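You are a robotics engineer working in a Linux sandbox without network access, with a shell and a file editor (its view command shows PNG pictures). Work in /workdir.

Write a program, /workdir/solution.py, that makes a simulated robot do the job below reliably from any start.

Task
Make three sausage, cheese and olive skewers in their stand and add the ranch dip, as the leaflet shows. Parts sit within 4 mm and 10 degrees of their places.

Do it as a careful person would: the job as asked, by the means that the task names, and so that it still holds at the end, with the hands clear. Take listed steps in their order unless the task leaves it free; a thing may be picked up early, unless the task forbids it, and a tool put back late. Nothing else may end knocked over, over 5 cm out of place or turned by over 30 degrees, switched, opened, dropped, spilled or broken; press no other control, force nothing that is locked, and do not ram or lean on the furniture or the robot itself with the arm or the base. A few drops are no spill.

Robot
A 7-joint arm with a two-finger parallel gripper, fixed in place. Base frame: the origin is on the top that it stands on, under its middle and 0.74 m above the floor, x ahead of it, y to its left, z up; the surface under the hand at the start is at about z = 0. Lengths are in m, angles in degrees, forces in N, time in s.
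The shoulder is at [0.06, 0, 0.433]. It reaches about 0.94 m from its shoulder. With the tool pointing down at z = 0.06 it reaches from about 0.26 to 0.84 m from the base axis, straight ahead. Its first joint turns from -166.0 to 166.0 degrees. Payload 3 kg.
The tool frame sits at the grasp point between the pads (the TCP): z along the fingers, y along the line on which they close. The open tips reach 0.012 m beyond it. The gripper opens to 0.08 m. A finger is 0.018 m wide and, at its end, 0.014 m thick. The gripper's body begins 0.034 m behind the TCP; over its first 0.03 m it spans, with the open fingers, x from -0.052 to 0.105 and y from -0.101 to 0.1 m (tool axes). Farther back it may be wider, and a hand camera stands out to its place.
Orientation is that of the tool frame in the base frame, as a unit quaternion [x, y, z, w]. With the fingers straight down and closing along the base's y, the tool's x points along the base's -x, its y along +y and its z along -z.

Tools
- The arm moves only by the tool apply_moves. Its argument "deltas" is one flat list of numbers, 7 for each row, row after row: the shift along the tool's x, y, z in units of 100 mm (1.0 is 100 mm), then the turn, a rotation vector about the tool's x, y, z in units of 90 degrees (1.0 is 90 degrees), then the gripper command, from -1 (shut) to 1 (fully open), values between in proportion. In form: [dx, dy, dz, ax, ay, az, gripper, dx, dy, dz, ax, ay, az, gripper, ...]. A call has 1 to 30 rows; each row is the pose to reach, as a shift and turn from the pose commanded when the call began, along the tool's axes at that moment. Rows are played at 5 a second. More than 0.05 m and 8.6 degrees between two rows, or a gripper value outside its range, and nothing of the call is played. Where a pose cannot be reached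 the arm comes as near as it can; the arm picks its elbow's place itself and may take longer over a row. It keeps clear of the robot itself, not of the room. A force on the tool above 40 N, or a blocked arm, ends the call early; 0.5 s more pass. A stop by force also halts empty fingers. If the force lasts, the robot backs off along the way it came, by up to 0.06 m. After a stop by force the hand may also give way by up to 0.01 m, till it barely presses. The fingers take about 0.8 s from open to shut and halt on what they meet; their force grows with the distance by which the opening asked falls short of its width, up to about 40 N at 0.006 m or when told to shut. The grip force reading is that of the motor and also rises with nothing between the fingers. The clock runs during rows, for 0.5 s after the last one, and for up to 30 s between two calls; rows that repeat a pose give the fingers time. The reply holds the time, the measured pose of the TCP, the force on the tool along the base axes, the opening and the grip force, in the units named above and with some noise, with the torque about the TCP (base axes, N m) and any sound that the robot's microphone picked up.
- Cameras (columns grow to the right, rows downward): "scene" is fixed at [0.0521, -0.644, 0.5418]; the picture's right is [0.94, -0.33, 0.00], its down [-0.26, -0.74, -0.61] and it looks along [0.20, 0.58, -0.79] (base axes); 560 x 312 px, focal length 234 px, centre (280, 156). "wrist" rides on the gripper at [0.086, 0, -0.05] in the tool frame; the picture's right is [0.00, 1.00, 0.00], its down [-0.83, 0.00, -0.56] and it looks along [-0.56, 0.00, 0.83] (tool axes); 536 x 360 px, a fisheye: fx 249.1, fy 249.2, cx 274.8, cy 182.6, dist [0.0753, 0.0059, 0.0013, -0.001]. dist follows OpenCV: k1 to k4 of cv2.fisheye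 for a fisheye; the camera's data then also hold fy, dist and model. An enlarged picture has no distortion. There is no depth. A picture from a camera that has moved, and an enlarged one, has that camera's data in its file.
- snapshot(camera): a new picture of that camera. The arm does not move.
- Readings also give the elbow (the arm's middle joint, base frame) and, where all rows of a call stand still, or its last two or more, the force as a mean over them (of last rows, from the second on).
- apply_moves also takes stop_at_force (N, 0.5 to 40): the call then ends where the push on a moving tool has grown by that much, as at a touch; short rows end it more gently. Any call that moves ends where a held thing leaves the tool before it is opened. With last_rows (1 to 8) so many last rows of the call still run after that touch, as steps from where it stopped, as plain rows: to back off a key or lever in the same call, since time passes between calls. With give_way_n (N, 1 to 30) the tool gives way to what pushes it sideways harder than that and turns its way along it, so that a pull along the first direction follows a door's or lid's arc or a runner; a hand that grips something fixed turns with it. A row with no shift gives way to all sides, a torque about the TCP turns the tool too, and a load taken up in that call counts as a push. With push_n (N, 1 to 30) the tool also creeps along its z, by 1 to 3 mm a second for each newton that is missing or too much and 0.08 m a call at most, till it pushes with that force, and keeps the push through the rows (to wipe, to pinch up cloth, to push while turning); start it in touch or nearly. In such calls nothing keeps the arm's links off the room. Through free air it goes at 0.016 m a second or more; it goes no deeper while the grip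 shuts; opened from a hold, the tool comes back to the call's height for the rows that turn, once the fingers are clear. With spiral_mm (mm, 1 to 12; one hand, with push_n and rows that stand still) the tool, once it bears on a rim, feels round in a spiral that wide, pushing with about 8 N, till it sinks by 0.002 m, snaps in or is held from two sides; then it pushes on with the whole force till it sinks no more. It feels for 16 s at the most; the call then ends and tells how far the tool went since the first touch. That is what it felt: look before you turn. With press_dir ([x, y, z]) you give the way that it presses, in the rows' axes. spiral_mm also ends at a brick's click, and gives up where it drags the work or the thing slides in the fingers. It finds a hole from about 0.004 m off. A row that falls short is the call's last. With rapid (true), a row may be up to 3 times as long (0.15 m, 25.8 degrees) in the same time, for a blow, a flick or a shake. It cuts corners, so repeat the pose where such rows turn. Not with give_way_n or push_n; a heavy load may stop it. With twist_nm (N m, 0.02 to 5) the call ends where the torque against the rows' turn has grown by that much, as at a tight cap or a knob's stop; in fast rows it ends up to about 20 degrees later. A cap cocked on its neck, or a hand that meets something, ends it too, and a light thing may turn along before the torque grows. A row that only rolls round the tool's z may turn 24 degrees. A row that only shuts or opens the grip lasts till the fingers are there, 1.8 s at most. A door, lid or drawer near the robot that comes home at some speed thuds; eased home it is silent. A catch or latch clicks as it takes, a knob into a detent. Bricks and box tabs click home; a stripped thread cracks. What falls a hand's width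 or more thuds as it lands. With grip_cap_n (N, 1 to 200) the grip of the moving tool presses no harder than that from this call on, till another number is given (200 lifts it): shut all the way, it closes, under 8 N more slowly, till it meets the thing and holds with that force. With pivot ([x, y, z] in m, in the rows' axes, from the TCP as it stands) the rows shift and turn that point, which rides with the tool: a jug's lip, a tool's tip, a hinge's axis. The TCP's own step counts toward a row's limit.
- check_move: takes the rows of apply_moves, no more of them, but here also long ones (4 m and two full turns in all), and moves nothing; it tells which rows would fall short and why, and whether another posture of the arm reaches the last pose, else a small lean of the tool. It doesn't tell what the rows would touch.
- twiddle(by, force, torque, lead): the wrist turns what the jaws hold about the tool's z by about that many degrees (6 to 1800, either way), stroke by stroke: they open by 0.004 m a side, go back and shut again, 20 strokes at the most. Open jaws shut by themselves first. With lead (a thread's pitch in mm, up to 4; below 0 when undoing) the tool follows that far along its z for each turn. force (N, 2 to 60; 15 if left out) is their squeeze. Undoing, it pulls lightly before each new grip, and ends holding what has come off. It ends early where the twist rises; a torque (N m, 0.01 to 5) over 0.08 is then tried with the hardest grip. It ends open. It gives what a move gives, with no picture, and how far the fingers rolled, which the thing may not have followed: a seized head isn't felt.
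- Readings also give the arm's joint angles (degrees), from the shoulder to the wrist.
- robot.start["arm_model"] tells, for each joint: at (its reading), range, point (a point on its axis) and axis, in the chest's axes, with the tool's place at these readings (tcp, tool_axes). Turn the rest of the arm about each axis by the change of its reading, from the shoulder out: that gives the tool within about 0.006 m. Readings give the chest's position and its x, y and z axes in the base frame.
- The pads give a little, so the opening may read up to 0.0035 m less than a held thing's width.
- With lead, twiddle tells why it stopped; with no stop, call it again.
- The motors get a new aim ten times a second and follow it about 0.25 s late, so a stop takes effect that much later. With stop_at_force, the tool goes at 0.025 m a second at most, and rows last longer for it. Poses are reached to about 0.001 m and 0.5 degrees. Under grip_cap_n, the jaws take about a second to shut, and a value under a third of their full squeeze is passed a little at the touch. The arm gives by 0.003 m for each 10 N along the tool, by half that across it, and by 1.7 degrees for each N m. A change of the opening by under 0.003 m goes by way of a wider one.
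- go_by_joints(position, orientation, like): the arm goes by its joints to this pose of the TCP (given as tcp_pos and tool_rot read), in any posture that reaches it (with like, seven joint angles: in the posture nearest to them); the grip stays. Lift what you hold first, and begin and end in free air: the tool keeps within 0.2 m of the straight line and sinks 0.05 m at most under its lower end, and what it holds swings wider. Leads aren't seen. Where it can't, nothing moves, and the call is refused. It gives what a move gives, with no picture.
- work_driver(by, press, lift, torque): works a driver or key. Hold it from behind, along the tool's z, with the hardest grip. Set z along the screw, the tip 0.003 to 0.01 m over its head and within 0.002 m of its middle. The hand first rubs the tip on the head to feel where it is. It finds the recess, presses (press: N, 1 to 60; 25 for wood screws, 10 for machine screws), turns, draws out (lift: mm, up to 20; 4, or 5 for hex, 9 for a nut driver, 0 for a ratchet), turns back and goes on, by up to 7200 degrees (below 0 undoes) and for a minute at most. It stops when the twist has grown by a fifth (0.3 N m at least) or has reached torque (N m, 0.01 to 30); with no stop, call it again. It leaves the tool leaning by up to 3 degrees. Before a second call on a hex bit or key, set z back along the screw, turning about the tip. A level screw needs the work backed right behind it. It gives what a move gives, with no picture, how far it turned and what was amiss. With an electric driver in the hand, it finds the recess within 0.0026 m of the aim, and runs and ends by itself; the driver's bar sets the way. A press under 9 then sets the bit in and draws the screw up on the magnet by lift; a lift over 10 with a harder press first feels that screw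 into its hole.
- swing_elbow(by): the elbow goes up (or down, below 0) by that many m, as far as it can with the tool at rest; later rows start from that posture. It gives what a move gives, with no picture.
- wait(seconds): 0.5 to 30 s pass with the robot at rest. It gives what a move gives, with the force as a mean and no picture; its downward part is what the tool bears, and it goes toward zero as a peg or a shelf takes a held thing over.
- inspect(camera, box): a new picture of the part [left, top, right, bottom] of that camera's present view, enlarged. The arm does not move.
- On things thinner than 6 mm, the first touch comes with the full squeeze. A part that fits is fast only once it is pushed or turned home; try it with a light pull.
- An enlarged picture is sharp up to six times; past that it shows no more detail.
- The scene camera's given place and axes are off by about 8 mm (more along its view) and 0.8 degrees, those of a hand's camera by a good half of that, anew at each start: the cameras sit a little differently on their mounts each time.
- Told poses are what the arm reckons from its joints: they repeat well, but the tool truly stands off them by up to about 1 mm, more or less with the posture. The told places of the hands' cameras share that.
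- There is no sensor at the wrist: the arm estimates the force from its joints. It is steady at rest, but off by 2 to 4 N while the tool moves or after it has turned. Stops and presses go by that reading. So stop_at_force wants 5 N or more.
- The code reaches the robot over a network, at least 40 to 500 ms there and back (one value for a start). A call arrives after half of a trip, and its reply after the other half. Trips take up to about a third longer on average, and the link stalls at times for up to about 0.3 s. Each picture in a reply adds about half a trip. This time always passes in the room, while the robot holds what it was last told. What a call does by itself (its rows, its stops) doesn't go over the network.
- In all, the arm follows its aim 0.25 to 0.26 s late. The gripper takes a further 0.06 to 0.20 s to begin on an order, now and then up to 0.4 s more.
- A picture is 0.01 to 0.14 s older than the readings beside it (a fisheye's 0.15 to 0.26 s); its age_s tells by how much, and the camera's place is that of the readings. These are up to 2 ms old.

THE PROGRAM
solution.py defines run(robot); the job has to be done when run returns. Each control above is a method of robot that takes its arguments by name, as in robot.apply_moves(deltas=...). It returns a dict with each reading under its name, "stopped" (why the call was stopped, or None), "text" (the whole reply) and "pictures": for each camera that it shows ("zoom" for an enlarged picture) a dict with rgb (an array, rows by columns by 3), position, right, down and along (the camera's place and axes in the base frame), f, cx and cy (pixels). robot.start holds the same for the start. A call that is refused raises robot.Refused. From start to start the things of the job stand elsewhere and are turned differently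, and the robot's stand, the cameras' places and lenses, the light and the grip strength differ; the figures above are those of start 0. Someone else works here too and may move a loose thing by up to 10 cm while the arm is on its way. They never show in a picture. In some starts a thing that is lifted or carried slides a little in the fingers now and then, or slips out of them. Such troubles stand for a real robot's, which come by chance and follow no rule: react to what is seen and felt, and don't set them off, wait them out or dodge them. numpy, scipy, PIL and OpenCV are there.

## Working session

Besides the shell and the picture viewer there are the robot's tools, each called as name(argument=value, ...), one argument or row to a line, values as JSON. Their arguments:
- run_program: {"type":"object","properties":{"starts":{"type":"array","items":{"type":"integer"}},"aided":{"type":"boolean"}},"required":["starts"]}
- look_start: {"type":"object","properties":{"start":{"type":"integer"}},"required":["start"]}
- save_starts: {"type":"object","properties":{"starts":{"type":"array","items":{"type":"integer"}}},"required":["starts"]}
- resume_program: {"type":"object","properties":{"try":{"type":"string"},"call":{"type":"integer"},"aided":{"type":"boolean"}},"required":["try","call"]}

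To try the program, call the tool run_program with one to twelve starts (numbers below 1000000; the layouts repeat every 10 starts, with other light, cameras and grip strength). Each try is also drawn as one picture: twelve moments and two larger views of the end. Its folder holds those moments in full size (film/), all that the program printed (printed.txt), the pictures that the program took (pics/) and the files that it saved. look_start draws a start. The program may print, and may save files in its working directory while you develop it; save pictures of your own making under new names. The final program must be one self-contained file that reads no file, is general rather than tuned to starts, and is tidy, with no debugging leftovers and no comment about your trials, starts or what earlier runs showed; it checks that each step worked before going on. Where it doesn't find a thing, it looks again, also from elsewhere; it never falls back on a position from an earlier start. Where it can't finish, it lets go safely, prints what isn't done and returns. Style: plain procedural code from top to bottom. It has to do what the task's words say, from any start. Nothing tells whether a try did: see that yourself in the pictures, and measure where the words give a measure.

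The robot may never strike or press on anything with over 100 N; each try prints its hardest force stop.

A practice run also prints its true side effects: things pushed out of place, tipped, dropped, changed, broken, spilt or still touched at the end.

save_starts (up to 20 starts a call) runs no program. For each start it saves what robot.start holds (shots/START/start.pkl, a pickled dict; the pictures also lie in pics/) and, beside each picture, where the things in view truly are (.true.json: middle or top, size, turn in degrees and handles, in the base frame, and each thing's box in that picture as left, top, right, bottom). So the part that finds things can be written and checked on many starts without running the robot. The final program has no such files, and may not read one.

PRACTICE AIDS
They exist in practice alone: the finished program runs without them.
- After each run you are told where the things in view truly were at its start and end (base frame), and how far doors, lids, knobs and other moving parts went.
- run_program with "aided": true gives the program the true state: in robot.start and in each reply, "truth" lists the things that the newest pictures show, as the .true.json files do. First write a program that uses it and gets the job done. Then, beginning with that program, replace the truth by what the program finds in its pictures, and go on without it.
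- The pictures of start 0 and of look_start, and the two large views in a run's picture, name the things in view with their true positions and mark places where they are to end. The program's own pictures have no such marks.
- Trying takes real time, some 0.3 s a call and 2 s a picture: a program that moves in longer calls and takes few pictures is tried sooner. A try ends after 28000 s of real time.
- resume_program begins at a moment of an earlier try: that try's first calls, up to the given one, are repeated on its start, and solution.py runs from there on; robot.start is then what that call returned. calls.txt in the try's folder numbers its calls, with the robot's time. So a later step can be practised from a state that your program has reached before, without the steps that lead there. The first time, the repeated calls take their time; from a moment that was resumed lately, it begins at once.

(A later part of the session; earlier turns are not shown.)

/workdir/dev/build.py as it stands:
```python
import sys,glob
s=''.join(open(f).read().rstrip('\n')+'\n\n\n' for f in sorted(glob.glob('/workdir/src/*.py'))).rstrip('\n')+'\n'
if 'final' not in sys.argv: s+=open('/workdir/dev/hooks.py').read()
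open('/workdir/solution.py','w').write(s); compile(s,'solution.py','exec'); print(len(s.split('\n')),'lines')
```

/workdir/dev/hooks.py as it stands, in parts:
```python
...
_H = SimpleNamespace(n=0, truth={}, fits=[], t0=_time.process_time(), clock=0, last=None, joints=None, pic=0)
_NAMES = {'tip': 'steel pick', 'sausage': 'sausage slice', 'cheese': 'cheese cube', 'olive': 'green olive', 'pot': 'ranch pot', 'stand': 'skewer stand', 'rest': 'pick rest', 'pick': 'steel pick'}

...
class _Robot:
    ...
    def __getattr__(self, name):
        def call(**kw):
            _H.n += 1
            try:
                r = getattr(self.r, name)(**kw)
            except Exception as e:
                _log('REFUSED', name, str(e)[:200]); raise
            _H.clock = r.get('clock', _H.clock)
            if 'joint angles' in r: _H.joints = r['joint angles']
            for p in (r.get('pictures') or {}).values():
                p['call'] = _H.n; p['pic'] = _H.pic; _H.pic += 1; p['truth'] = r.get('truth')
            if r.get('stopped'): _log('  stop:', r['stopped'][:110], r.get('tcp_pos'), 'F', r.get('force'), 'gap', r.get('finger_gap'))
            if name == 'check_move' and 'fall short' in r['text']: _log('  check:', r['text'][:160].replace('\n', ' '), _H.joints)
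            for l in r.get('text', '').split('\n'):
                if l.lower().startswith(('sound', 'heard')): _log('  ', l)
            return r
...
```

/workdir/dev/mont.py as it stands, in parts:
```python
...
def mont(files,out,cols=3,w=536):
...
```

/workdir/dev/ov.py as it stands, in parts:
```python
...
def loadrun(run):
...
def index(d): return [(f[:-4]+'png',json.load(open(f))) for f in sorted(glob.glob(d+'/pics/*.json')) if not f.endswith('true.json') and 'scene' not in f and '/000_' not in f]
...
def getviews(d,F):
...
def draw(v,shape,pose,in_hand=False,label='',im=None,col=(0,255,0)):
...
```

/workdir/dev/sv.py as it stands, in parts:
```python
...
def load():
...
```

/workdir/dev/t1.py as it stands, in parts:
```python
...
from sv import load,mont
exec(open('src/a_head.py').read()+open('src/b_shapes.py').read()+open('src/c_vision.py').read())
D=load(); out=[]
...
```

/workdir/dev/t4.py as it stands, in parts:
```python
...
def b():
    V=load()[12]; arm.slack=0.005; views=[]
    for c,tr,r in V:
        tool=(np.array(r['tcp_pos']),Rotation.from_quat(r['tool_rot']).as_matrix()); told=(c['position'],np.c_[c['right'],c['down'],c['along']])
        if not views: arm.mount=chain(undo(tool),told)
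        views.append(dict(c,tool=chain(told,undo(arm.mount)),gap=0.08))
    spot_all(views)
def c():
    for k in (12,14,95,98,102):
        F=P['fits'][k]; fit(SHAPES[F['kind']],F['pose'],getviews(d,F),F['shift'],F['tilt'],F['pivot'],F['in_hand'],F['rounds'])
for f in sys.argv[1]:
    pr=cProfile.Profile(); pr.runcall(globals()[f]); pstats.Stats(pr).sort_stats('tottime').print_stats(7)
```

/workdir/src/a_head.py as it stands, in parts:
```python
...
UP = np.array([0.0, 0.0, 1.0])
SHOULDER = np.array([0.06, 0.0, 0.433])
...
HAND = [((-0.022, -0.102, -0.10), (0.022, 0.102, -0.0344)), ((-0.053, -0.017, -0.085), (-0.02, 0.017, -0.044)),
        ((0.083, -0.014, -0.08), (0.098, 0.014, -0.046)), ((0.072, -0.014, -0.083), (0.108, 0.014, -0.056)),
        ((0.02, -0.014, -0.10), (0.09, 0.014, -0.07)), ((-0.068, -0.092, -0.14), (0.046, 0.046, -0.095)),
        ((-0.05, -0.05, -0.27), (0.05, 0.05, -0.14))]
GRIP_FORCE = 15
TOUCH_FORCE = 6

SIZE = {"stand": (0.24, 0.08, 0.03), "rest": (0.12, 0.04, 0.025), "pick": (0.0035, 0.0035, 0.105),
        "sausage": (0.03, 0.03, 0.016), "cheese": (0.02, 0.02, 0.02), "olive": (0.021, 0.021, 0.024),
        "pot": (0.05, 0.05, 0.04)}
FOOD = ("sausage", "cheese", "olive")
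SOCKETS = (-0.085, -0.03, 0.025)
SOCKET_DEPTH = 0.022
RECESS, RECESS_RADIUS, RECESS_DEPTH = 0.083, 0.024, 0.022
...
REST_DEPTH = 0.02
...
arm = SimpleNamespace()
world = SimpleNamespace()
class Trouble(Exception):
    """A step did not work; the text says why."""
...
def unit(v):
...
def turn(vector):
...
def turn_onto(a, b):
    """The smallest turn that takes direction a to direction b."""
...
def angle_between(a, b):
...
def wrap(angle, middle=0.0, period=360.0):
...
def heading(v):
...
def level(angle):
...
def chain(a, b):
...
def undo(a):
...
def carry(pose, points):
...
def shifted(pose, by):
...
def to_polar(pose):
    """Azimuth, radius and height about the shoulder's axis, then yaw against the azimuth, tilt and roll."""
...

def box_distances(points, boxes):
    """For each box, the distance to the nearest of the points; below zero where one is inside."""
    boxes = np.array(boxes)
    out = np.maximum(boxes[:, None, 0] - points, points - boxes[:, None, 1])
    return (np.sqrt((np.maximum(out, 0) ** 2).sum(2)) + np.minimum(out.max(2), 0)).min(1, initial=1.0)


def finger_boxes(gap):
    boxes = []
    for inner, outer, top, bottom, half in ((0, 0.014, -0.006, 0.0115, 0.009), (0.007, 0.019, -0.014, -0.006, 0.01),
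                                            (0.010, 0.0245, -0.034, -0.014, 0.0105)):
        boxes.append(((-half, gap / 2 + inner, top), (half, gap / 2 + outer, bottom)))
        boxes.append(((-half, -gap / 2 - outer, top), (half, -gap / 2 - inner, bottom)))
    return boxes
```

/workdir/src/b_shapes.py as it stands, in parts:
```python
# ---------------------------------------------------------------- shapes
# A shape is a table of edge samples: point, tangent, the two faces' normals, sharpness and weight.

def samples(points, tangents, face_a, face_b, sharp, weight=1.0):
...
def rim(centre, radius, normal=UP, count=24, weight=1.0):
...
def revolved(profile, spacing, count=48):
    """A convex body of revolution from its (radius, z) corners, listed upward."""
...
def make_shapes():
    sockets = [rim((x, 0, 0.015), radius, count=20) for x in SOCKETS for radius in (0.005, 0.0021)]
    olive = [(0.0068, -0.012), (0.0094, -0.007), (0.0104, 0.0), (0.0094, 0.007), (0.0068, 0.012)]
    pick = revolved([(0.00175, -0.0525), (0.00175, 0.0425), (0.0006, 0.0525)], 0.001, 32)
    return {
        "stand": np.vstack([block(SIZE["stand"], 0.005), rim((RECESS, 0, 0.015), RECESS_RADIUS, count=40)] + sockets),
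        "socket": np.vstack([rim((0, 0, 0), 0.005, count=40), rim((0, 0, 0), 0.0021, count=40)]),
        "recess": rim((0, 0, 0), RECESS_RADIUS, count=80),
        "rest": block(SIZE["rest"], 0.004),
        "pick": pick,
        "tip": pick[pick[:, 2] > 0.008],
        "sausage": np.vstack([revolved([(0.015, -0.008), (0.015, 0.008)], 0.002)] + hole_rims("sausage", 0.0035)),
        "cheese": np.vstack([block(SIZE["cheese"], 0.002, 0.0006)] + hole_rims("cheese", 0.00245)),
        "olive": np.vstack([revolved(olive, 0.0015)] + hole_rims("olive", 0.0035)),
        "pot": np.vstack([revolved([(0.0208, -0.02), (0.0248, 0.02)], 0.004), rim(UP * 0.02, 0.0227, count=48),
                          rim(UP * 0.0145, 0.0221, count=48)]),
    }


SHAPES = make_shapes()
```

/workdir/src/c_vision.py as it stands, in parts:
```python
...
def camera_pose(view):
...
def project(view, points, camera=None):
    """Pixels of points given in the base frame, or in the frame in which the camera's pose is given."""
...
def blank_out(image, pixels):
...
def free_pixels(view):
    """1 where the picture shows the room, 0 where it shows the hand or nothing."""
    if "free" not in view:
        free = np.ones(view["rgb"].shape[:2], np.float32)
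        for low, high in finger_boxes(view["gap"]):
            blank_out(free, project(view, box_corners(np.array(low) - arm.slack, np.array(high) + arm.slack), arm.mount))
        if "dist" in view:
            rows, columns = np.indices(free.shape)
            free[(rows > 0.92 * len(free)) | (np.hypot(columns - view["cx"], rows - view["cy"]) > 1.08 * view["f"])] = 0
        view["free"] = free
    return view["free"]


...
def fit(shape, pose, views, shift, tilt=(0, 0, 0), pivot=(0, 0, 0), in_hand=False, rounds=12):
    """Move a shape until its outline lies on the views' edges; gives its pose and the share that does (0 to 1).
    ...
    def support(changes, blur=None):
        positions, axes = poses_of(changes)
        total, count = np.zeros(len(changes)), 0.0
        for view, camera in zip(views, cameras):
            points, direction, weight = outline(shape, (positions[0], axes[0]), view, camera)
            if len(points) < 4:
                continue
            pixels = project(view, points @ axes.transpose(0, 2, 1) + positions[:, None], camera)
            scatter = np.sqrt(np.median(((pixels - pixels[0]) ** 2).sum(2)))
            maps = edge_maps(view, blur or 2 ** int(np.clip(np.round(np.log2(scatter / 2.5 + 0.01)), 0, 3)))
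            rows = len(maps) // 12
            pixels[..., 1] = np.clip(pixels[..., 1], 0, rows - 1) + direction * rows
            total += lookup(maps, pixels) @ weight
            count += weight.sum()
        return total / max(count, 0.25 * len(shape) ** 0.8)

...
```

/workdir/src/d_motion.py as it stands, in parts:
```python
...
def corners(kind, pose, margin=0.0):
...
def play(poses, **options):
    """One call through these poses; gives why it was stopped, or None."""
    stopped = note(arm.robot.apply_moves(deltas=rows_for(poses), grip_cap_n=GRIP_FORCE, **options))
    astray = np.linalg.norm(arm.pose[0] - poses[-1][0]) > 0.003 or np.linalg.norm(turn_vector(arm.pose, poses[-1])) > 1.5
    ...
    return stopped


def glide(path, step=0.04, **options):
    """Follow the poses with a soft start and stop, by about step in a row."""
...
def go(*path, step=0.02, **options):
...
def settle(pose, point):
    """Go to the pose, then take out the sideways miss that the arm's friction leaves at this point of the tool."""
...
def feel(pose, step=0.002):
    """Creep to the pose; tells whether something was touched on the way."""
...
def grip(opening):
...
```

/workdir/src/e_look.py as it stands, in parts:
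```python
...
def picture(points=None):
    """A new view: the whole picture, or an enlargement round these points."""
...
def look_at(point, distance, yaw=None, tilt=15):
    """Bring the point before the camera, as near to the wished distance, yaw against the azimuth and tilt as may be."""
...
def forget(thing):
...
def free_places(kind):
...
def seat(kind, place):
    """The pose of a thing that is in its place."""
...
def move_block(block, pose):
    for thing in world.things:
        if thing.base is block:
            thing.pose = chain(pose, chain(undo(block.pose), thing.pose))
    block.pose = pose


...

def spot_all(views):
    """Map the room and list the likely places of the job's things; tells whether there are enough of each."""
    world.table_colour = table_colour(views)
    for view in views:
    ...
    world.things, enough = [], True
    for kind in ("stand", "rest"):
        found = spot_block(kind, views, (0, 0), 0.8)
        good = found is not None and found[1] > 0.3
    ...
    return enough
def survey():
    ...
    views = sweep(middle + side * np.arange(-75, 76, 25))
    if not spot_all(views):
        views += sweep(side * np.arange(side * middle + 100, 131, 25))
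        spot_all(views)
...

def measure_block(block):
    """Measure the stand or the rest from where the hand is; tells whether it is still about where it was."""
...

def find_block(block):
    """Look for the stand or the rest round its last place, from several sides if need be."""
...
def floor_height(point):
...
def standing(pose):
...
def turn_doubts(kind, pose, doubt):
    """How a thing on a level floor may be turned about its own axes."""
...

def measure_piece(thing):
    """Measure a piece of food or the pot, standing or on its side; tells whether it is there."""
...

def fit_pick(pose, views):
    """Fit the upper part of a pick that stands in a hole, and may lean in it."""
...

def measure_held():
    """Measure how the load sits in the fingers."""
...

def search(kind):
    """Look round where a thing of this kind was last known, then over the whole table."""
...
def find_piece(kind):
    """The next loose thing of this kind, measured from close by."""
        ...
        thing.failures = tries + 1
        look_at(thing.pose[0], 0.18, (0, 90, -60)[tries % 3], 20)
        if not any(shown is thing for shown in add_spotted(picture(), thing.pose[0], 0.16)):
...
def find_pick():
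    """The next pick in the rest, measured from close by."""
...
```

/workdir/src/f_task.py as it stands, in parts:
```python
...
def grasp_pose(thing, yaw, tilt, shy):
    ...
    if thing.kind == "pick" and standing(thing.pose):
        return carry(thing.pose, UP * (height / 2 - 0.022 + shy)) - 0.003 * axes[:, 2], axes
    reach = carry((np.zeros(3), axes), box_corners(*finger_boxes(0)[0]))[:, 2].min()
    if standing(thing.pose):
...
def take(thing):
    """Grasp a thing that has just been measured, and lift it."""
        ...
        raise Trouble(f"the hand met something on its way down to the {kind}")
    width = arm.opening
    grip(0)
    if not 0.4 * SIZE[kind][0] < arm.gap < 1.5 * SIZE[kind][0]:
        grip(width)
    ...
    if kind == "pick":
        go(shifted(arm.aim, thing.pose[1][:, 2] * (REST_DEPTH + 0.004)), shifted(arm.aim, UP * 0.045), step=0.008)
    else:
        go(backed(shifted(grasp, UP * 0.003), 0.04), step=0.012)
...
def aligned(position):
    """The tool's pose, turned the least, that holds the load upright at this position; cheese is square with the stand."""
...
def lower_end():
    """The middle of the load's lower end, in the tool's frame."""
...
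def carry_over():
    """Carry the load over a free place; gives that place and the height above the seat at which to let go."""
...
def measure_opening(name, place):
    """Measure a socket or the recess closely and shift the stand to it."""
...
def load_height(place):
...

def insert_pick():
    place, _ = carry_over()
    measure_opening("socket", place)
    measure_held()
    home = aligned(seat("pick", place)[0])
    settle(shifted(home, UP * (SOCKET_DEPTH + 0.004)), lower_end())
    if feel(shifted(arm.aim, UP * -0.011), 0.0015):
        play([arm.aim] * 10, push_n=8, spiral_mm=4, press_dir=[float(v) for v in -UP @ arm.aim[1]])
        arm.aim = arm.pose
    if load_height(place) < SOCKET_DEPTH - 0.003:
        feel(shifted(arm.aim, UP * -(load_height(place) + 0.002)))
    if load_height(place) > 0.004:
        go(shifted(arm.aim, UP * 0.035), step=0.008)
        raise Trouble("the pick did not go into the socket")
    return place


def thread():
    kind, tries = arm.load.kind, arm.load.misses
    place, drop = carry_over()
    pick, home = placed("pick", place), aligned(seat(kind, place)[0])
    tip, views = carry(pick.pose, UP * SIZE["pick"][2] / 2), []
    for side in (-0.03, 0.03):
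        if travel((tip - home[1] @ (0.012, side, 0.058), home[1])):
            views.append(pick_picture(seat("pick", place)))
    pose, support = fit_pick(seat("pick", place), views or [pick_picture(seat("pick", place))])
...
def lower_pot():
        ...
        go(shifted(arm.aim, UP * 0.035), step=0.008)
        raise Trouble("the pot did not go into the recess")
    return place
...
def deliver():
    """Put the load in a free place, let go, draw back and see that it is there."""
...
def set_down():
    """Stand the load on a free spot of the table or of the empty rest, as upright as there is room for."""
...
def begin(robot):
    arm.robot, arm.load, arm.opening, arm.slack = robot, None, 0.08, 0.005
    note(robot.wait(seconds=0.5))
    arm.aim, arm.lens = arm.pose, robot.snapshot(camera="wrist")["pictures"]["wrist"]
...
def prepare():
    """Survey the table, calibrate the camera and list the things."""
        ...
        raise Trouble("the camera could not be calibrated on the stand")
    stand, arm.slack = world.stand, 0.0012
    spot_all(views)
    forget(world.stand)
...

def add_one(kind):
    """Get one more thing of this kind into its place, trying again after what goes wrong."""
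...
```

View /workdir/pics/m.png

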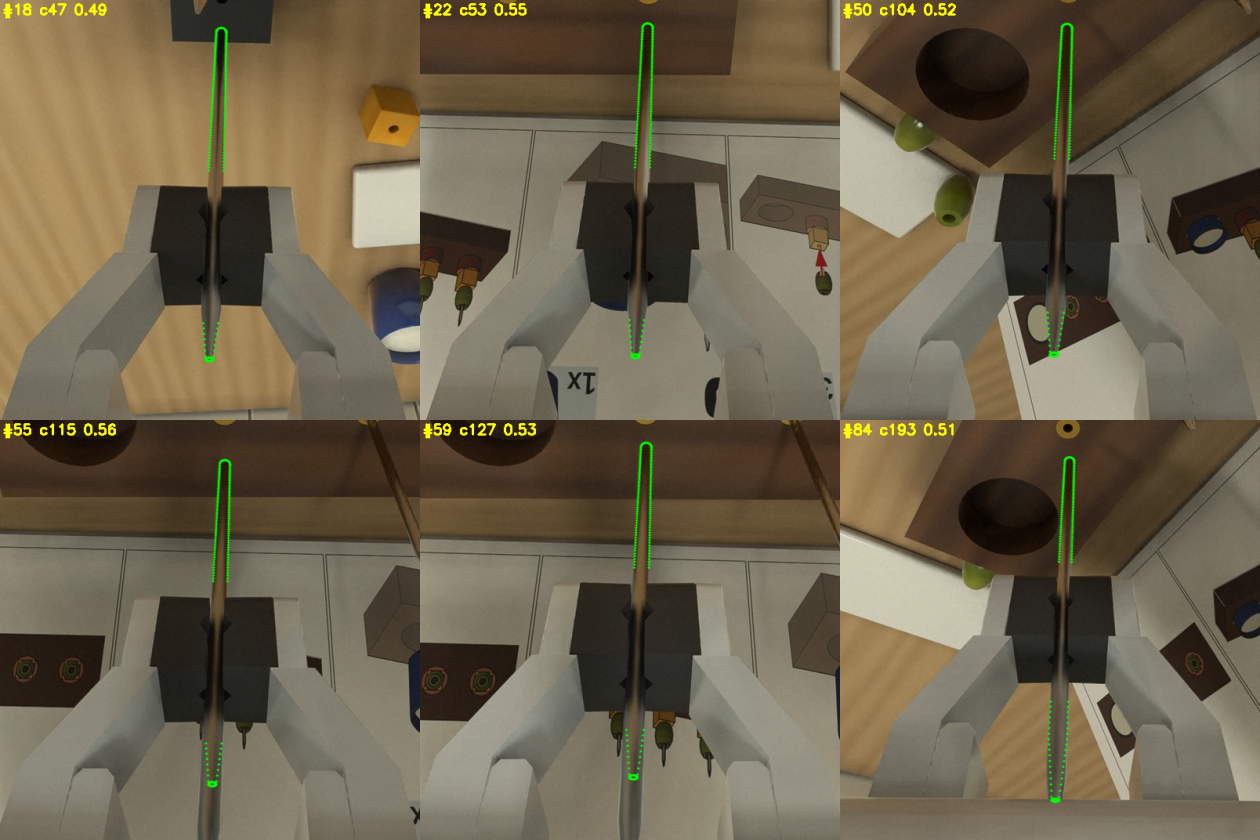

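```bash
cd /workdir; python3 - <<'E'
import re
p='src/a_head.py'; s=open(p).read()
old=s[s.index('def box_distances'):s.index('def finger_boxes')]
new='''def box_distances(points, boxes):
    """For each box, the distance to the nearest of the points; below zero where one is inside."""
    low, high = np.array(boxes, np.float32).transpose(1, 2, 0)[..., None]
    points = np.ascontiguousarray(points.T, np.float32)[:, None]
    out = np.maximum(low - points, points - high)
    deepest, outside = out.max(0).min(1, initial=1.0), np.sqrt((np.maximum(out, 0) ** 2).sum(0).min(1, initial=1.0))
    return np.where(deepest < 0, deepest, outside)


'''
s=s.replace(old,new); open(p,'w').write(s)

p='src/b_shapes.py'; s=open(p).read()
s=s.replace('''    return {
        "stand":''','''    beyond = revolved([(0.00175, -0.0645), (0.00175, 0.0645)], 0.001, 32)
    beyond = beyond[(beyond[:, 12] == 0) & (abs(beyond[:, 2]) > 0.053)] * np.r_[np.ones(13), -0.7]
    return {
        "stand":''')
s=s.replace('''        "tip": pick[pick[:, 2] > 0.008],
''','''        "tip": pick[pick[:, 2] > 0.008],
        "ends": np.vstack([pick[abs(pick[:, 2]) > 0.038], beyond]),
        "hole": rim((0, 0, 0), 0.00245, count=40),
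''')
s=s.replace("# A shape is a table of edge samples: point, tangent, the two faces' normals, sharpness and weight.","# A shape is a table of edge samples: point, tangent, the two faces' normals, sharpness and weight.\n# A negative weight marks where no edge should be.")
open(p,'w').write(s)

p='src/c_vision.py'; s=open(p).read()
s=s.replace("count += weight.sum()","count += weight[weight > 0].sum()")
s=s.replace('''        for low, high in finger_boxes(view["gap"]):
''','''        for low, high in finger_boxes(view["gap"]) + [((0, -0.1, -0.06), HAND[0][1])]:
''')
open(p,'w').write(s)
E
cat > dev/t5.py <<'E'
import sys,time; sys.path.insert(0,'dev')
from ov import *
d,P=loadrun('011_start2'); out=[]
first={18:0,22:18,32:0,36:32,46:0,50:46,55:46,59:46,63:46,67:46,71:46,75:46,79:46,84:46}
for k,k0 in first.items():
    F=P['fits'][k]; V=getviews(d,F); held=P['fits'][k0 or k]['pose']
    pivot=carry(undo(held),(0,0,0.003))
    res=[]
    t0=time.time()
    for slide in (-0.012,-0.006,0,0.006,0.012):
        res.append(fit(SHAPES['ends'],shifted(held,slide*held[1][:,2]),V,(0.0005,0.0005,0.003),(0.7,3,0),pivot-slide*UP,True,10))
    pose,s=max(res,key=lambda r:r[1])
    w=chain(V[0]['tool'],pose); t=min([t for t in V[0]['truth'] if t['name']=='steel pick'],key=lambda t:np.linalg.norm(w[0]-t['centre']))
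    print(k,np.round([r[1] for r in res],2),np.round([r[0][0][2]*1000 for r in res],1),'err(tool)',np.round((w[0]-t['centre'])@V[0]['tool'][1]*1000,1),'tilt',round(angle_between(w[1][:,2],UP),1),t['tilt'],round(time.time()-t0,1))
    out.append(draw(V[0],SHAPES['ends'],pose,True,str(k)))
mont([out[i] for i in (0,3,5,6,7,13)],'pics/m.png',3,420)
E
python3 dev/t5.py
cat > dev/t6.py <<'E'
import sys,time; sys.path.insert(0,'dev')
from ov import *
d,P=loadrun('011_start2'); out=[]
for k in (151,167,183,205,227):
    F=P['fits'][k]; V=getviews(d,F); pose=F['out'][0]; cam=camera_pose(V[0])[0]; line=[]; im=None
    for n in [UP]+[level(heading(pose[1][:,0])+a) for a in (0,90,180,270)]:
        c=unit(cam-pose[0]-0.01*n)@n
        if c>0.05:
            p,s=fit(SHAPES['hole'],(pose[0]+0.01*n,turn_onto(UP,n)),V,0.0003,rounds=6); line.append((round(c,2),round(s,2)))
            im=draw(V[0],SHAPES['hole'][::4],p,False,str(k),im)
    print(k,line); out.append(im)
mont(out,'pics/m2.png',5,260)
E
python3 dev/t6.py
```

```text
18 [0.21 0.39 0.39 0.39 0.25] [46.3 33.7 33.6 33.5 28.4] err(tool) [-0.8  0.   1.1] tilt 0.5 0 1.2
22 [0.29 0.45 0.45 0.45 0.3 ] [41.7 33.7 33.6 33.6 27.4] err(tool) [-0.8 -0.6  1.4] tilt 0.4 0 0.6
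32 [0.25 0.46 0.46 0.46 0.32] [41.  32.2 32.2 32.1 26.9] err(tool) [-0.2  0.8  1.4] tilt 0.4 0 0.5
36 [0.33 0.42 0.48 0.48 0.38] [41.9 34.6 32.2 32.1 30.2] err(tool) [-0.6 -0.1  1.5] tilt 0.3 0 0.5
46 [0.28 0.43 0.48 0.48 0.3 ] [46.9 33.  29.4 29.4 26.4] err(tool) [-0.1  0.2 -2.5] tilt 1.0 2 0.7
50 [0.38 0.42 0.46 0.46 0.46] [39.1 34.7 32.9 32.7 32.4] err(tool) [-0.7  0.   0.6] tilt 0.3 0 0.5
55 [0.29 0.38 0.42 0.47 0.45] [41.  32.  27.8 25.2 23.5] err(tool) [-1.3  0.1  6.8] tilt 3.1 1 0.7
59 [0.31 0.44 0.44 0.46 0.46] [41.  30.7 28.5 26.5 24.5] err(tool) [-1.9 -0.3  9. ] tilt 0.6 4 0.6
63 [0.37 0.43 0.43 0.48 0.46] [36.2 32.1 28.2 26.3 24.8] err(tool) [-1.8 -0.1  7.9] tilt 0.1 4 1.0
67 [0.3  0.43 0.43 0.47 0.45] [41.5 30.7 29.8 25.8 23.6] err(tool) [-1.8 -0.5  7.9] tilt 0.4 4 0.6
71 [0.28 0.41 0.42 0.44 0.43] [40.9 30.7 27.9 26.1 23.2] err(tool) [-1.5 -0.2  8.4] tilt 1.0 5 0.6
75 [0.29 0.44 0.44 0.47 0.43] [39.  30.6 28.4 26.4 24.2] err(tool) [-1.7 -1.   8.6] tilt 0.4 4 0.6
79 [0.4  0.44 0.44 0.49 0.47] [33.7 30.7 29.4 26.4 23.6] err(tool) [-2.  -0.8  8.5] tilt 0.4 4 0.9
84 [0.32 0.39 0.41 0.42 0.39] [42.6 33.  29.  27.4 23. ] err(tool) [-2.6 -0.2  9.3] tilt 3.3 1 0.6
151 [(np.float64(0.9), np.float64(0.72)), (np.float64(0.37), np.float64(0.12))]
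167 [(np.float64(0.97), np.float64(0.02)), (np.float64(0.15), np.float64(0.2)), (np.float64(0.06), np.float64(0.61))]
183 [(np.float64(0.97), np.float64(0.69)), (np.float64(0.06), np.float64(0.64)), (np.float64(0.16), np.float64(0.32))]
205 [(np.float64(0.97), np.float64(0.7)), (np.float64(0.14), np.float64(0.31)), (np.float64(0.07), np.float64(0.58))]
227 [(np.float64(0.96), np.float64(0.72)), (np.float64(0.15), np.float64(0.32)), (np.float64(0.11), np.float64(0.38))]
```

View /workdir/pics/m2.png

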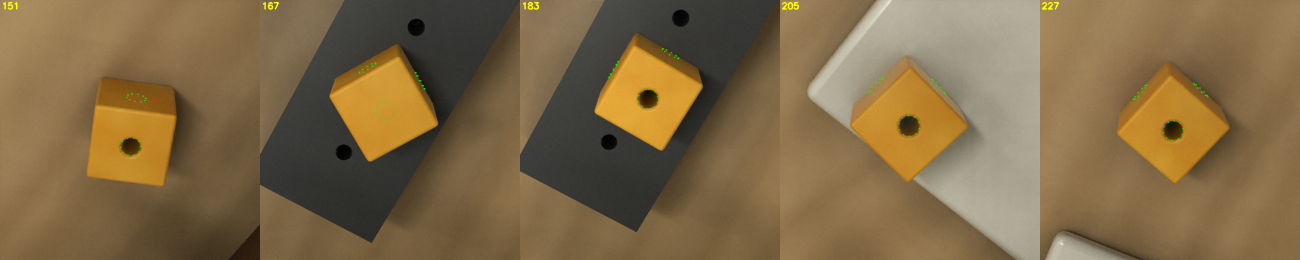

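```bash
cd /workdir; cat > dev/t7.py <<'E'
import sys,time; sys.path.insert(0,'dev')
from ov import *
d,P=loadrun('011_start2'); out=[]
for k in (18,22,32,36,46,50):
    F=P['fits'][k]; v=getviews(d,F)[0]; im=v['rgb'][...,::-1]
    for z in (-0.0525,0.0525):
        c=project(v,carry(F['out'][0],UP*z),arm.mount).astype(int)
        im2=cv2.copyMakeBorder(im,60,60,60,60,cv2.BORDER_CONSTANT)
        out.append(im2[c[1]:c[1]+120,c[0]+20:c[0]+100].copy())
print(v['rgb'].shape,v['f'])
mont(out[0::2]+out[1::2],'pics/m.png',6,200)
E
python3 dev/t7.py
```

```text
(536, 536, 3) 631.6
```

View /workdir/pics/m.png

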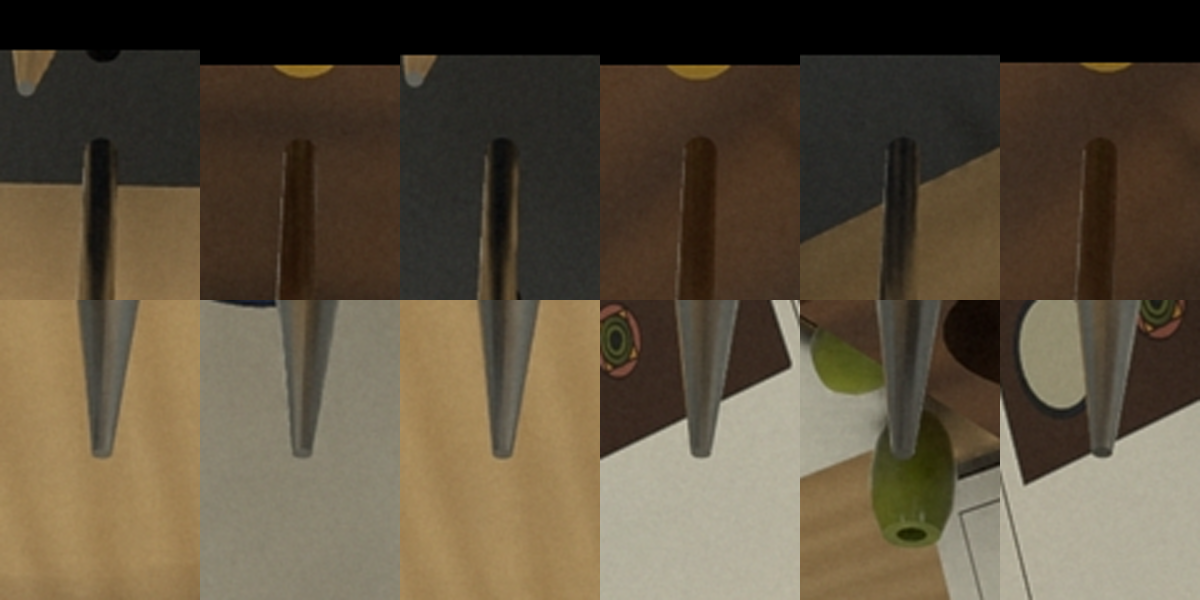

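```bash
cd /workdir; grep -h -o -i "finger_gap[^,]*,[^,]*" runs/00[4-7]*/printed.txt | sort | uniq -c | sort -rn | head; grep -h -i "gap" runs/00[4-7]*/printed.txt | cut -c1-200 | head -12; sed -n 1,12p runs/011*/calls.txt | cut -c1-200
```

```text
finger_gap: 0.08
finger_gap: 0.08
finger_gap: 0.02
finger_gap: 0.0
finger_gap: 0.08
at pick [0.1718, -0.2975, 0.0901] [0.0, 1.0, 0.0, 0.0] F [-0.5, -0.2, -0.3] [-0.08, 0.04, -0.14] gap 0.025 0.0 None []
shut [0.1732, -0.2982, 0.09] [0.0, 1.0, 0.0, 0.0] F [-0.4, -0.5, -0.7] [-0.04, 0.06, -0.2] gap 0.0027 27.3 None []
lift [0.1723, -0.2977, 0.1497] [0.0, 1.0, 0.0, 0.0] F [1.2, 1.6, 0.5] [-0.39, 0.26, -0.1] gap 0.0027 27.2 None []
above [0.3251, -0.2904, 0.1208] [0.0, 1.0, 0.0, 0.0] F [0.1, 0.8, -0.3] [-0.23, 0.04, 0.07] gap 0.0027 26.7 None []
touch [0.3251, -0.29, 0.115] [0.0, 1.0, 0.0, 0.0] F [0.5, -0.9, 1.2] [0.08, 0.14, -0.12] gap 0.0027 26.9 stopped in row 5: the force on the tool changed by as much as was asked; the commanded pose now
spiral [0.3252, -0.2887, 0.0913] [0.0, 1.0, -0.008, -0.003] F [-0.4, -0.6, 1.8] [0.04, -0.06, -0.1] gap 0.003 27.5 stopped in row 10: it sank and bears again, or is held from two sides; the commanded 
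home [0.3253, -0.2888, 0.0913] [0.0, 1.0, -0.007, -0.003] F [0.7, -1.2, 0.3] [0.1, 0.03, -0.09] gap 0.003 26.9 stopped in row 3: the force on the tool changed by as much as was asked; the commanded po
1 1.2 s wait
2 1.4 s snapshot
3 6.7 s apply_moves
4 6.8 s snapshot
5 9.1 s apply_moves
6 9.2 s snapshot
7 11.5 s apply_moves
8 11.6 s snapshot
9 13.8 s apply_moves
10 13.9 s snapshot
11 16.2 s apply_moves
12 16.3 s snapshot
```

```bash
cd /workdir; python3 - <<'E'
def sub(p,*pairs):
    s=open(p).read()
    for a,b in pairs:
        assert s.count(a)==1,(p,a,s.count(a))
        s=s.replace(a,b)
    open(p,'w').write(s)
def block(p,start,end,new):
    s=open(p).read(); i=s.index(start); j=s.index(end,i) if end else len(s)
    open(p,'w').write(s[:i]+new+s[j:])

sub('src/a_head.py',("GRIP_FORCE = 15\n","GENTLE_GRIP, FULL_GRIP = 15, 200\n"))
sub('src/d_motion.py',("grip_cap_n=GRIP_FORCE","grip_cap_n=arm.squeeze"))

block('src/e_look.py','def measure_block','def find_block','''def hide_food(view):
    """Leave out of the view what the load and the food in its place cover."""
    for thing in world.things:
        if thing.kind != "pick" and (thing.place is not None or thing is arm.load):
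            pose = chain(view["tool"], arm.held) if thing is arm.load else thing.pose
            blank_out(free_pixels(view), project(view, corners(thing.kind, pose, 0.002)))
    return view


def measure_block(block):
    """Measure the stand or the rest from where the hand is; tells whether it is still about where it was."""
    view = hide_food(picture(corners(block.kind, block.pose, 0.006)))
    pose, support = fit(SHAPES[block.kind], block.pose, [view], (0.003, 0.003, 0.001), (0, 0, 1.5), rounds=14)
    if support > 0.33:
        move_block(block, pose)
    return support > 0.33


''')
sub('src/e_look.py',('''    for thing in world.things:
        if thing.place is not None and thing.kind != "pick":
            blank_out(free_pixels(view), project(view, corners(thing.kind, thing.pose, 0.003)))
    shown = []
''','''    view, shown = hide_food(view), []
'''),
('''def spot_all(views):
    """Map the room and list the likely places of the job's things; tells whether there are enough of each."""
''','''def spot_all(views, blocks):
    """Map the room and list the likely places of these blocks and the other things; tells whether there are enough."""
'''),
('''    for kind in ("stand", "rest"):
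        found = spot_block''','''    for kind in blocks:
        found = spot_block'''),
('''    if not spot_all(views):
''','''    if not spot_all(views, ("stand", "rest")):
'''),
('''        spot_all(views)
    if world.stand is None''','''        spot_all(views, ("stand", "rest"))
    if world.stand is None'''))

block('src/e_look.py','def measure_piece','def fit_pick','''def has_hole(pose, normal, view):
    """Whether the view shows the hole on that face of a cheese cube."""
    face = pose[0] + normal * SIZE["cheese"][2] / 2, turn_onto(UP, normal)
    return fit(SHAPES["hole"], face, [view], 0.0003, rounds=6)[1] > 0.4


def lying_cheese(pose):
    """The pose of a cube whose top has no hole, from a look at one of its sides."""
    sides = [level(heading(pose[1][:, 1]) + more) for more in range(0, 360, 90)]
    look_at(pose[0], 0.17, wrap(heading(sides[0]) - heading(pose[0] - SHOULDER), to_polar(arm.aim)[3], 90), -15)
    view = picture(corners("cheese", pose, 0.004))
    side = max(sides, key=lambda normal: normal @ (camera_pose(view)[0] - pose[0]))
    pose, _ = fit(SHAPES["cheese"], pose, [view], 0.001, (0, 0, 1))
    return pose[0], turn(UP * (heading(side) + (0 if has_hole(pose, side, view) else 90))) @ turn([0, 90, 0])


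def measure_piece(thing):
    """Measure a piece of food or the pot, standing or on its side; tells whether it is there."""
    kind, view = thing.kind, picture(corners(thing.kind, thing.pose, 0.008))
    spot, camera = np.r_[thing.pose[0][:2], 0.038 if kind == "pot" else 0.015], camera_pose(view)[0]
    stances = [(turn(UP * yaw), SIZE[kind][2]) for yaw in ((0, 22, 45, 67) if kind == "cheese" else (0,))]
    if kind in ("sausage", "olive"):
        stances += [(turn(UP * yaw) @ turn([0, 90, 0]), SIZE[kind][0]) for yaw in range(0, 180, 30)]
    fits = []
    for axes, height in stances:
        share = (floor_height(spot) + height / 2 - spot[2]) / (camera[2] - spot[2])
        pose = (np.r_[spot[:2], height / 2 + floor_height(spot)] if kind == "pot" else spot + share * (camera - spot)), axes
        fits.append(fit(SHAPES[kind], pose, [view], (0.004, 0.004, 0.003), turn_doubts(kind, pose, 15)))
    pose = max(fits, key=lambda found: found[1])[0]
    pose, support = fit(SHAPES[kind], pose, [view], 0.001, turn_doubts(kind, pose, 2))
    if support > 0.4:
        thing.pose, thing.views = pose, [view]
        if kind == "cheese" and not has_hole(pose, UP, view):
            thing.pose = lying_cheese(pose)
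    return support > 0.4


''')
block('src/e_look.py','def measure_held','def search','''def measure_held(slides=(-0.006, 0, 0.006, 0.013, 0.02)):
    """Measure how the load sits in the fingers; a pick is also tried slid down by these lengths."""
    kind, pose = arm.load.kind, chain(arm.pose, arm.held)
    if kind == "pick":
        shape, views = SHAPES["ends"], [picture(carry(pose, UP * np.c_[[z - 0.012, z + 0.012]])) for z in (-0.056, 0.0485)]
        close = (0.0005, 0.0005, 0.0005), (0.7, 1, 0)
        others = [(shifted(arm.held, -slide * arm.held[1][:, 2]), (0.0005, 0.0005, 0.003), (0.7, 4, 0)) for slide in slides]
    else:
        shape, views = SHAPES[kind], [picture(corners(kind, pose, 0.005))]
        spin = 1 if kind == "cheese" else 0
        close = (0.001, 0.0007, 0.001), (1, 2, 3 * spin)
        others = [(arm.held, (0.004, 0.001, 0.004), (4, 12, 15 * spin))]
    fits = [fit(shape, start, views, shift, tilt, carry(undo(start), UP * 0.003), True, 14) for start, shift, tilt in [(arm.held, *close)] + others]
    pose, support = max(fits, key=lambda found: found[1] + 0.04 * (found is fits[0]))
    if support < 0.25:
        raise Trouble(f"the {kind} could not be made out in the fingers")
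    arm.held = fit(shape, pose, views, *close, carry(undo(pose), UP * 0.003), True)[0]


''')
sub('src/e_look.py',("look_at(thing.pose[0], 0.18, (0, 90, -60)[tries % 3], 20)","look_at(thing.pose[0], 0.18, (0, 90, -60)[tries % 3], 10)"))

sub('src/f_task.py',
('''        return carry(thing.pose, UP * (height / 2 - 0.022 + shy)) - 0.003 * axes[:, 2], axes
''','''        shaft, hole = carry(thing.pose, UP * np.c_[[height / 2 - 0.022 + shy, (REST_DEPTH - height) / 2]])
        return shaft + ((hole - shaft) @ axes[:, 1]) * axes[:, 1] - 0.003 * axes[:, 2], axes
'''),
('''    width = arm.opening
    grip(0)
''','''    width, arm.squeeze = arm.opening, FULL_GRIP if kind == "pick" else GENTLE_GRIP
    grip(0)
'''),
('''        go(shifted(arm.aim, thing.pose[1][:, 2] * (REST_DEPTH + 0.004)), shifted(arm.aim, UP * 0.045), step=0.008)
''','''        go(shifted(arm.aim, UP * 0.045), step=0.008)
'''),
('''    arm.robot, arm.load, arm.opening, arm.slack = robot, None, 0.08, 0.005
''','''    arm.robot, arm.load, arm.opening, arm.squeeze, arm.slack = robot, None, 0.08, GENTLE_GRIP, 0.005
'''),
('''    spot_all(views)
    forget(world.stand)
    world.stand = stand
    world.things.append(stand)
''','''    spot_all(views, ("rest",))
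    world.things.append(world.stand)
'''),
("    stand, arm.slack = world.stand, 0.0012\n","    arm.slack = 0.0012\n"))

block('src/f_task.py','def insert_pick','def thread','''def insert_pick():
    """Lower the pick into a socket; a touch on the stand tells how far the pick stands out of the fingers."""
    place, _ = carry_over()
    measure_opening("socket", place)
    measure_held()
    for _ in range(3):
        settle(shifted(aligned(seat("pick", place)[0]), UP * (SOCKET_DEPTH + 0.005)), lower_end())
        if not feel(shifted(arm.aim, UP * -(load_height(place) + 0.002)), 0.0015) or load_height(place) < 0.004:
            break
        longer = load_height(place) - SOCKET_DEPTH
        if abs(longer) < 0.002:
            play([arm.aim] * 10, push_n=8, spiral_mm=4, press_dir=[float(v) for v in -UP @ arm.aim[1]])
            arm.aim = arm.pose
            if load_height(place) < SOCKET_DEPTH - 0.003:
                feel(shifted(arm.aim, UP * -(load_height(place) + 0.002)))
            break
        arm.held = shifted(arm.held, -longer * arm.held[1][:, 2])
        go(shifted(arm.aim, UP * 0.025), step=0.008)
        measure_held(slides=[0])
    if load_height(place) > 0.004:
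        raise Trouble("the pick did not go into the socket")
    return place


''')
sub('src/f_task.py',('''        go(shifted(arm.aim, UP * 0.035), step=0.008)
        raise Trouble("the pot''','''        raise Trouble("the pot'''))

block('src/f_task.py','def add_one',None,'''def rise():
    """Draw the hand straight up from between the things."""
    if arm.pose[0][2] < 0.14:
        glide([shifted(arm.aim, UP * 0.04)], 0.008, stop_at_force=15)


def add_one(kind):
    """Get one more thing of this kind into its place, trying again after what goes wrong."""
    for attempt in range(12):
        try:
            if attempt:
                rise()
            if arm.load is None:
                thing = find_pick() if kind == "pick" else find_piece(kind)
                take(thing)
                if kind in FOOD and not standing(thing.pose):
                    set_down()
                    continue
            deliver()
            return
        except (Trouble, arm.robot.Refused) as why:
            print(f"Trying again: {why}.")
    raise Trouble(f"a {kind} could not be put in its place")


def withdraw():
    """Put down what is still held and take the hand well clear."""
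    for _ in range(3):
        try:
            rise()
            if arm.load:
                set_down()
            go(shifted(arm.aim, UP * max(0.25 - arm.aim[0][2], 0)))
            return
        except (Trouble, arm.robot.Refused) as why:
            print(f"Trying again: {why}.")


def run(robot):
    begin(robot)
    try:
        prepare()
        for kind in ORDER:
            while free_places(kind):
                add_one(kind)
    except (Trouble, robot.Refused) as why:
        print(f"Stopped: {why}.")
    withdraw()
    missing = [f"{len(free_places(kind))} {kind}" for kind in ORDER if free_places(kind)]
    print("Not in place: " + ", ".join(missing) + "." if missing else "The three skewers and the dip are in the stand.")
''')
sub('src/a_head.py',('FOOD = ("sausage", "cheese", "olive")\n','FOOD = ("sausage", "cheese", "olive")\nORDER = ("pick",) + FOOD + ("pot",)\n'))
sub('dev/hooks.py',("'pick': 'steel pick'}","'pick': 'steel pick', 'ends': 'steel pick'}"),("r['stopped'][:110]","r['stopped'][:70]"))
sub('dev/t4.py',("spot_all(views)","spot_all(views,('stand','rest'))"))
E
python3 dev/t4.py a 2>&1 | cut -c1-150 | head -30
```

```text
sausage [ 0.14  -0.171  0.008] [[345.0, 30.0, 0.0], [345.0, 40.0, 0.004]] 1.2
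sausage [ 0.251 -0.111  0.015] [[300.0, 10.0, 0.0], [120.0, -10.0, 0.0]] 2.7
sausage [ 0.293 -0.279  0.008] [[0.0, 0.0, 0.0], [330.0, -10.0, 0.0]] 2.3
cheese [ 0.295 -0.351  0.01 ] [[0.0, 0.0, 0.0], [0.0, -10.0, 0.0]] 1.8
cheese [ 0.256 -0.434  0.01 ] [[270.0, 0.0, 0.0], [270.0, -10.0, 0.0]] 1.3
olive [ 0.128 -0.312  0.012] [[345.0, -10.0, 0.0], [0.0, -10.0, 0.0]] 1.9
olive [ 0.434 -0.48   0.019] [[60.0, -20.0, 0.0], [30.0, -20.0, 0.0]] 2.7
pot [ 0.273 -0.601  0.02 ] [[300.0, 0.0, 0.0], [315.0, 0.0, 0.0]] 0.6
         3671695 function calls (3671396 primitive calls) in 14.380 seconds

   Ordered by: internal time
   List reduced from 208 to 7 due to restriction <7>

   ncalls  tottime  percall  cumtime  percall filename:lineno(function)
    26384    2.983    0.000    4.270    0.000 <string>:149(box_distances)
   243212    2.090    0.000    2.090    0.000 {method 'reduce' of 'numpy.ufunc' objects}
    13192    1.826    0.000   12.167    0.001 <string>:551(gaps)
    52768    1.071    0.000    2.355    0.000 <string>:510(wall_distance)
    45690    0.720    0.000    0.740    0.000 <string>:96(carry)
   100081    0.457    0.000    0.457    0.000 {built-in method numpy.array}
```

```bash
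cd /workdir; python3 dev/build.py; python3 -m pyflakes solution.py 2>&1 | head; python3 -c "import solution"
```

```text
1458 lines
python3.13: No module named pyflakes
```

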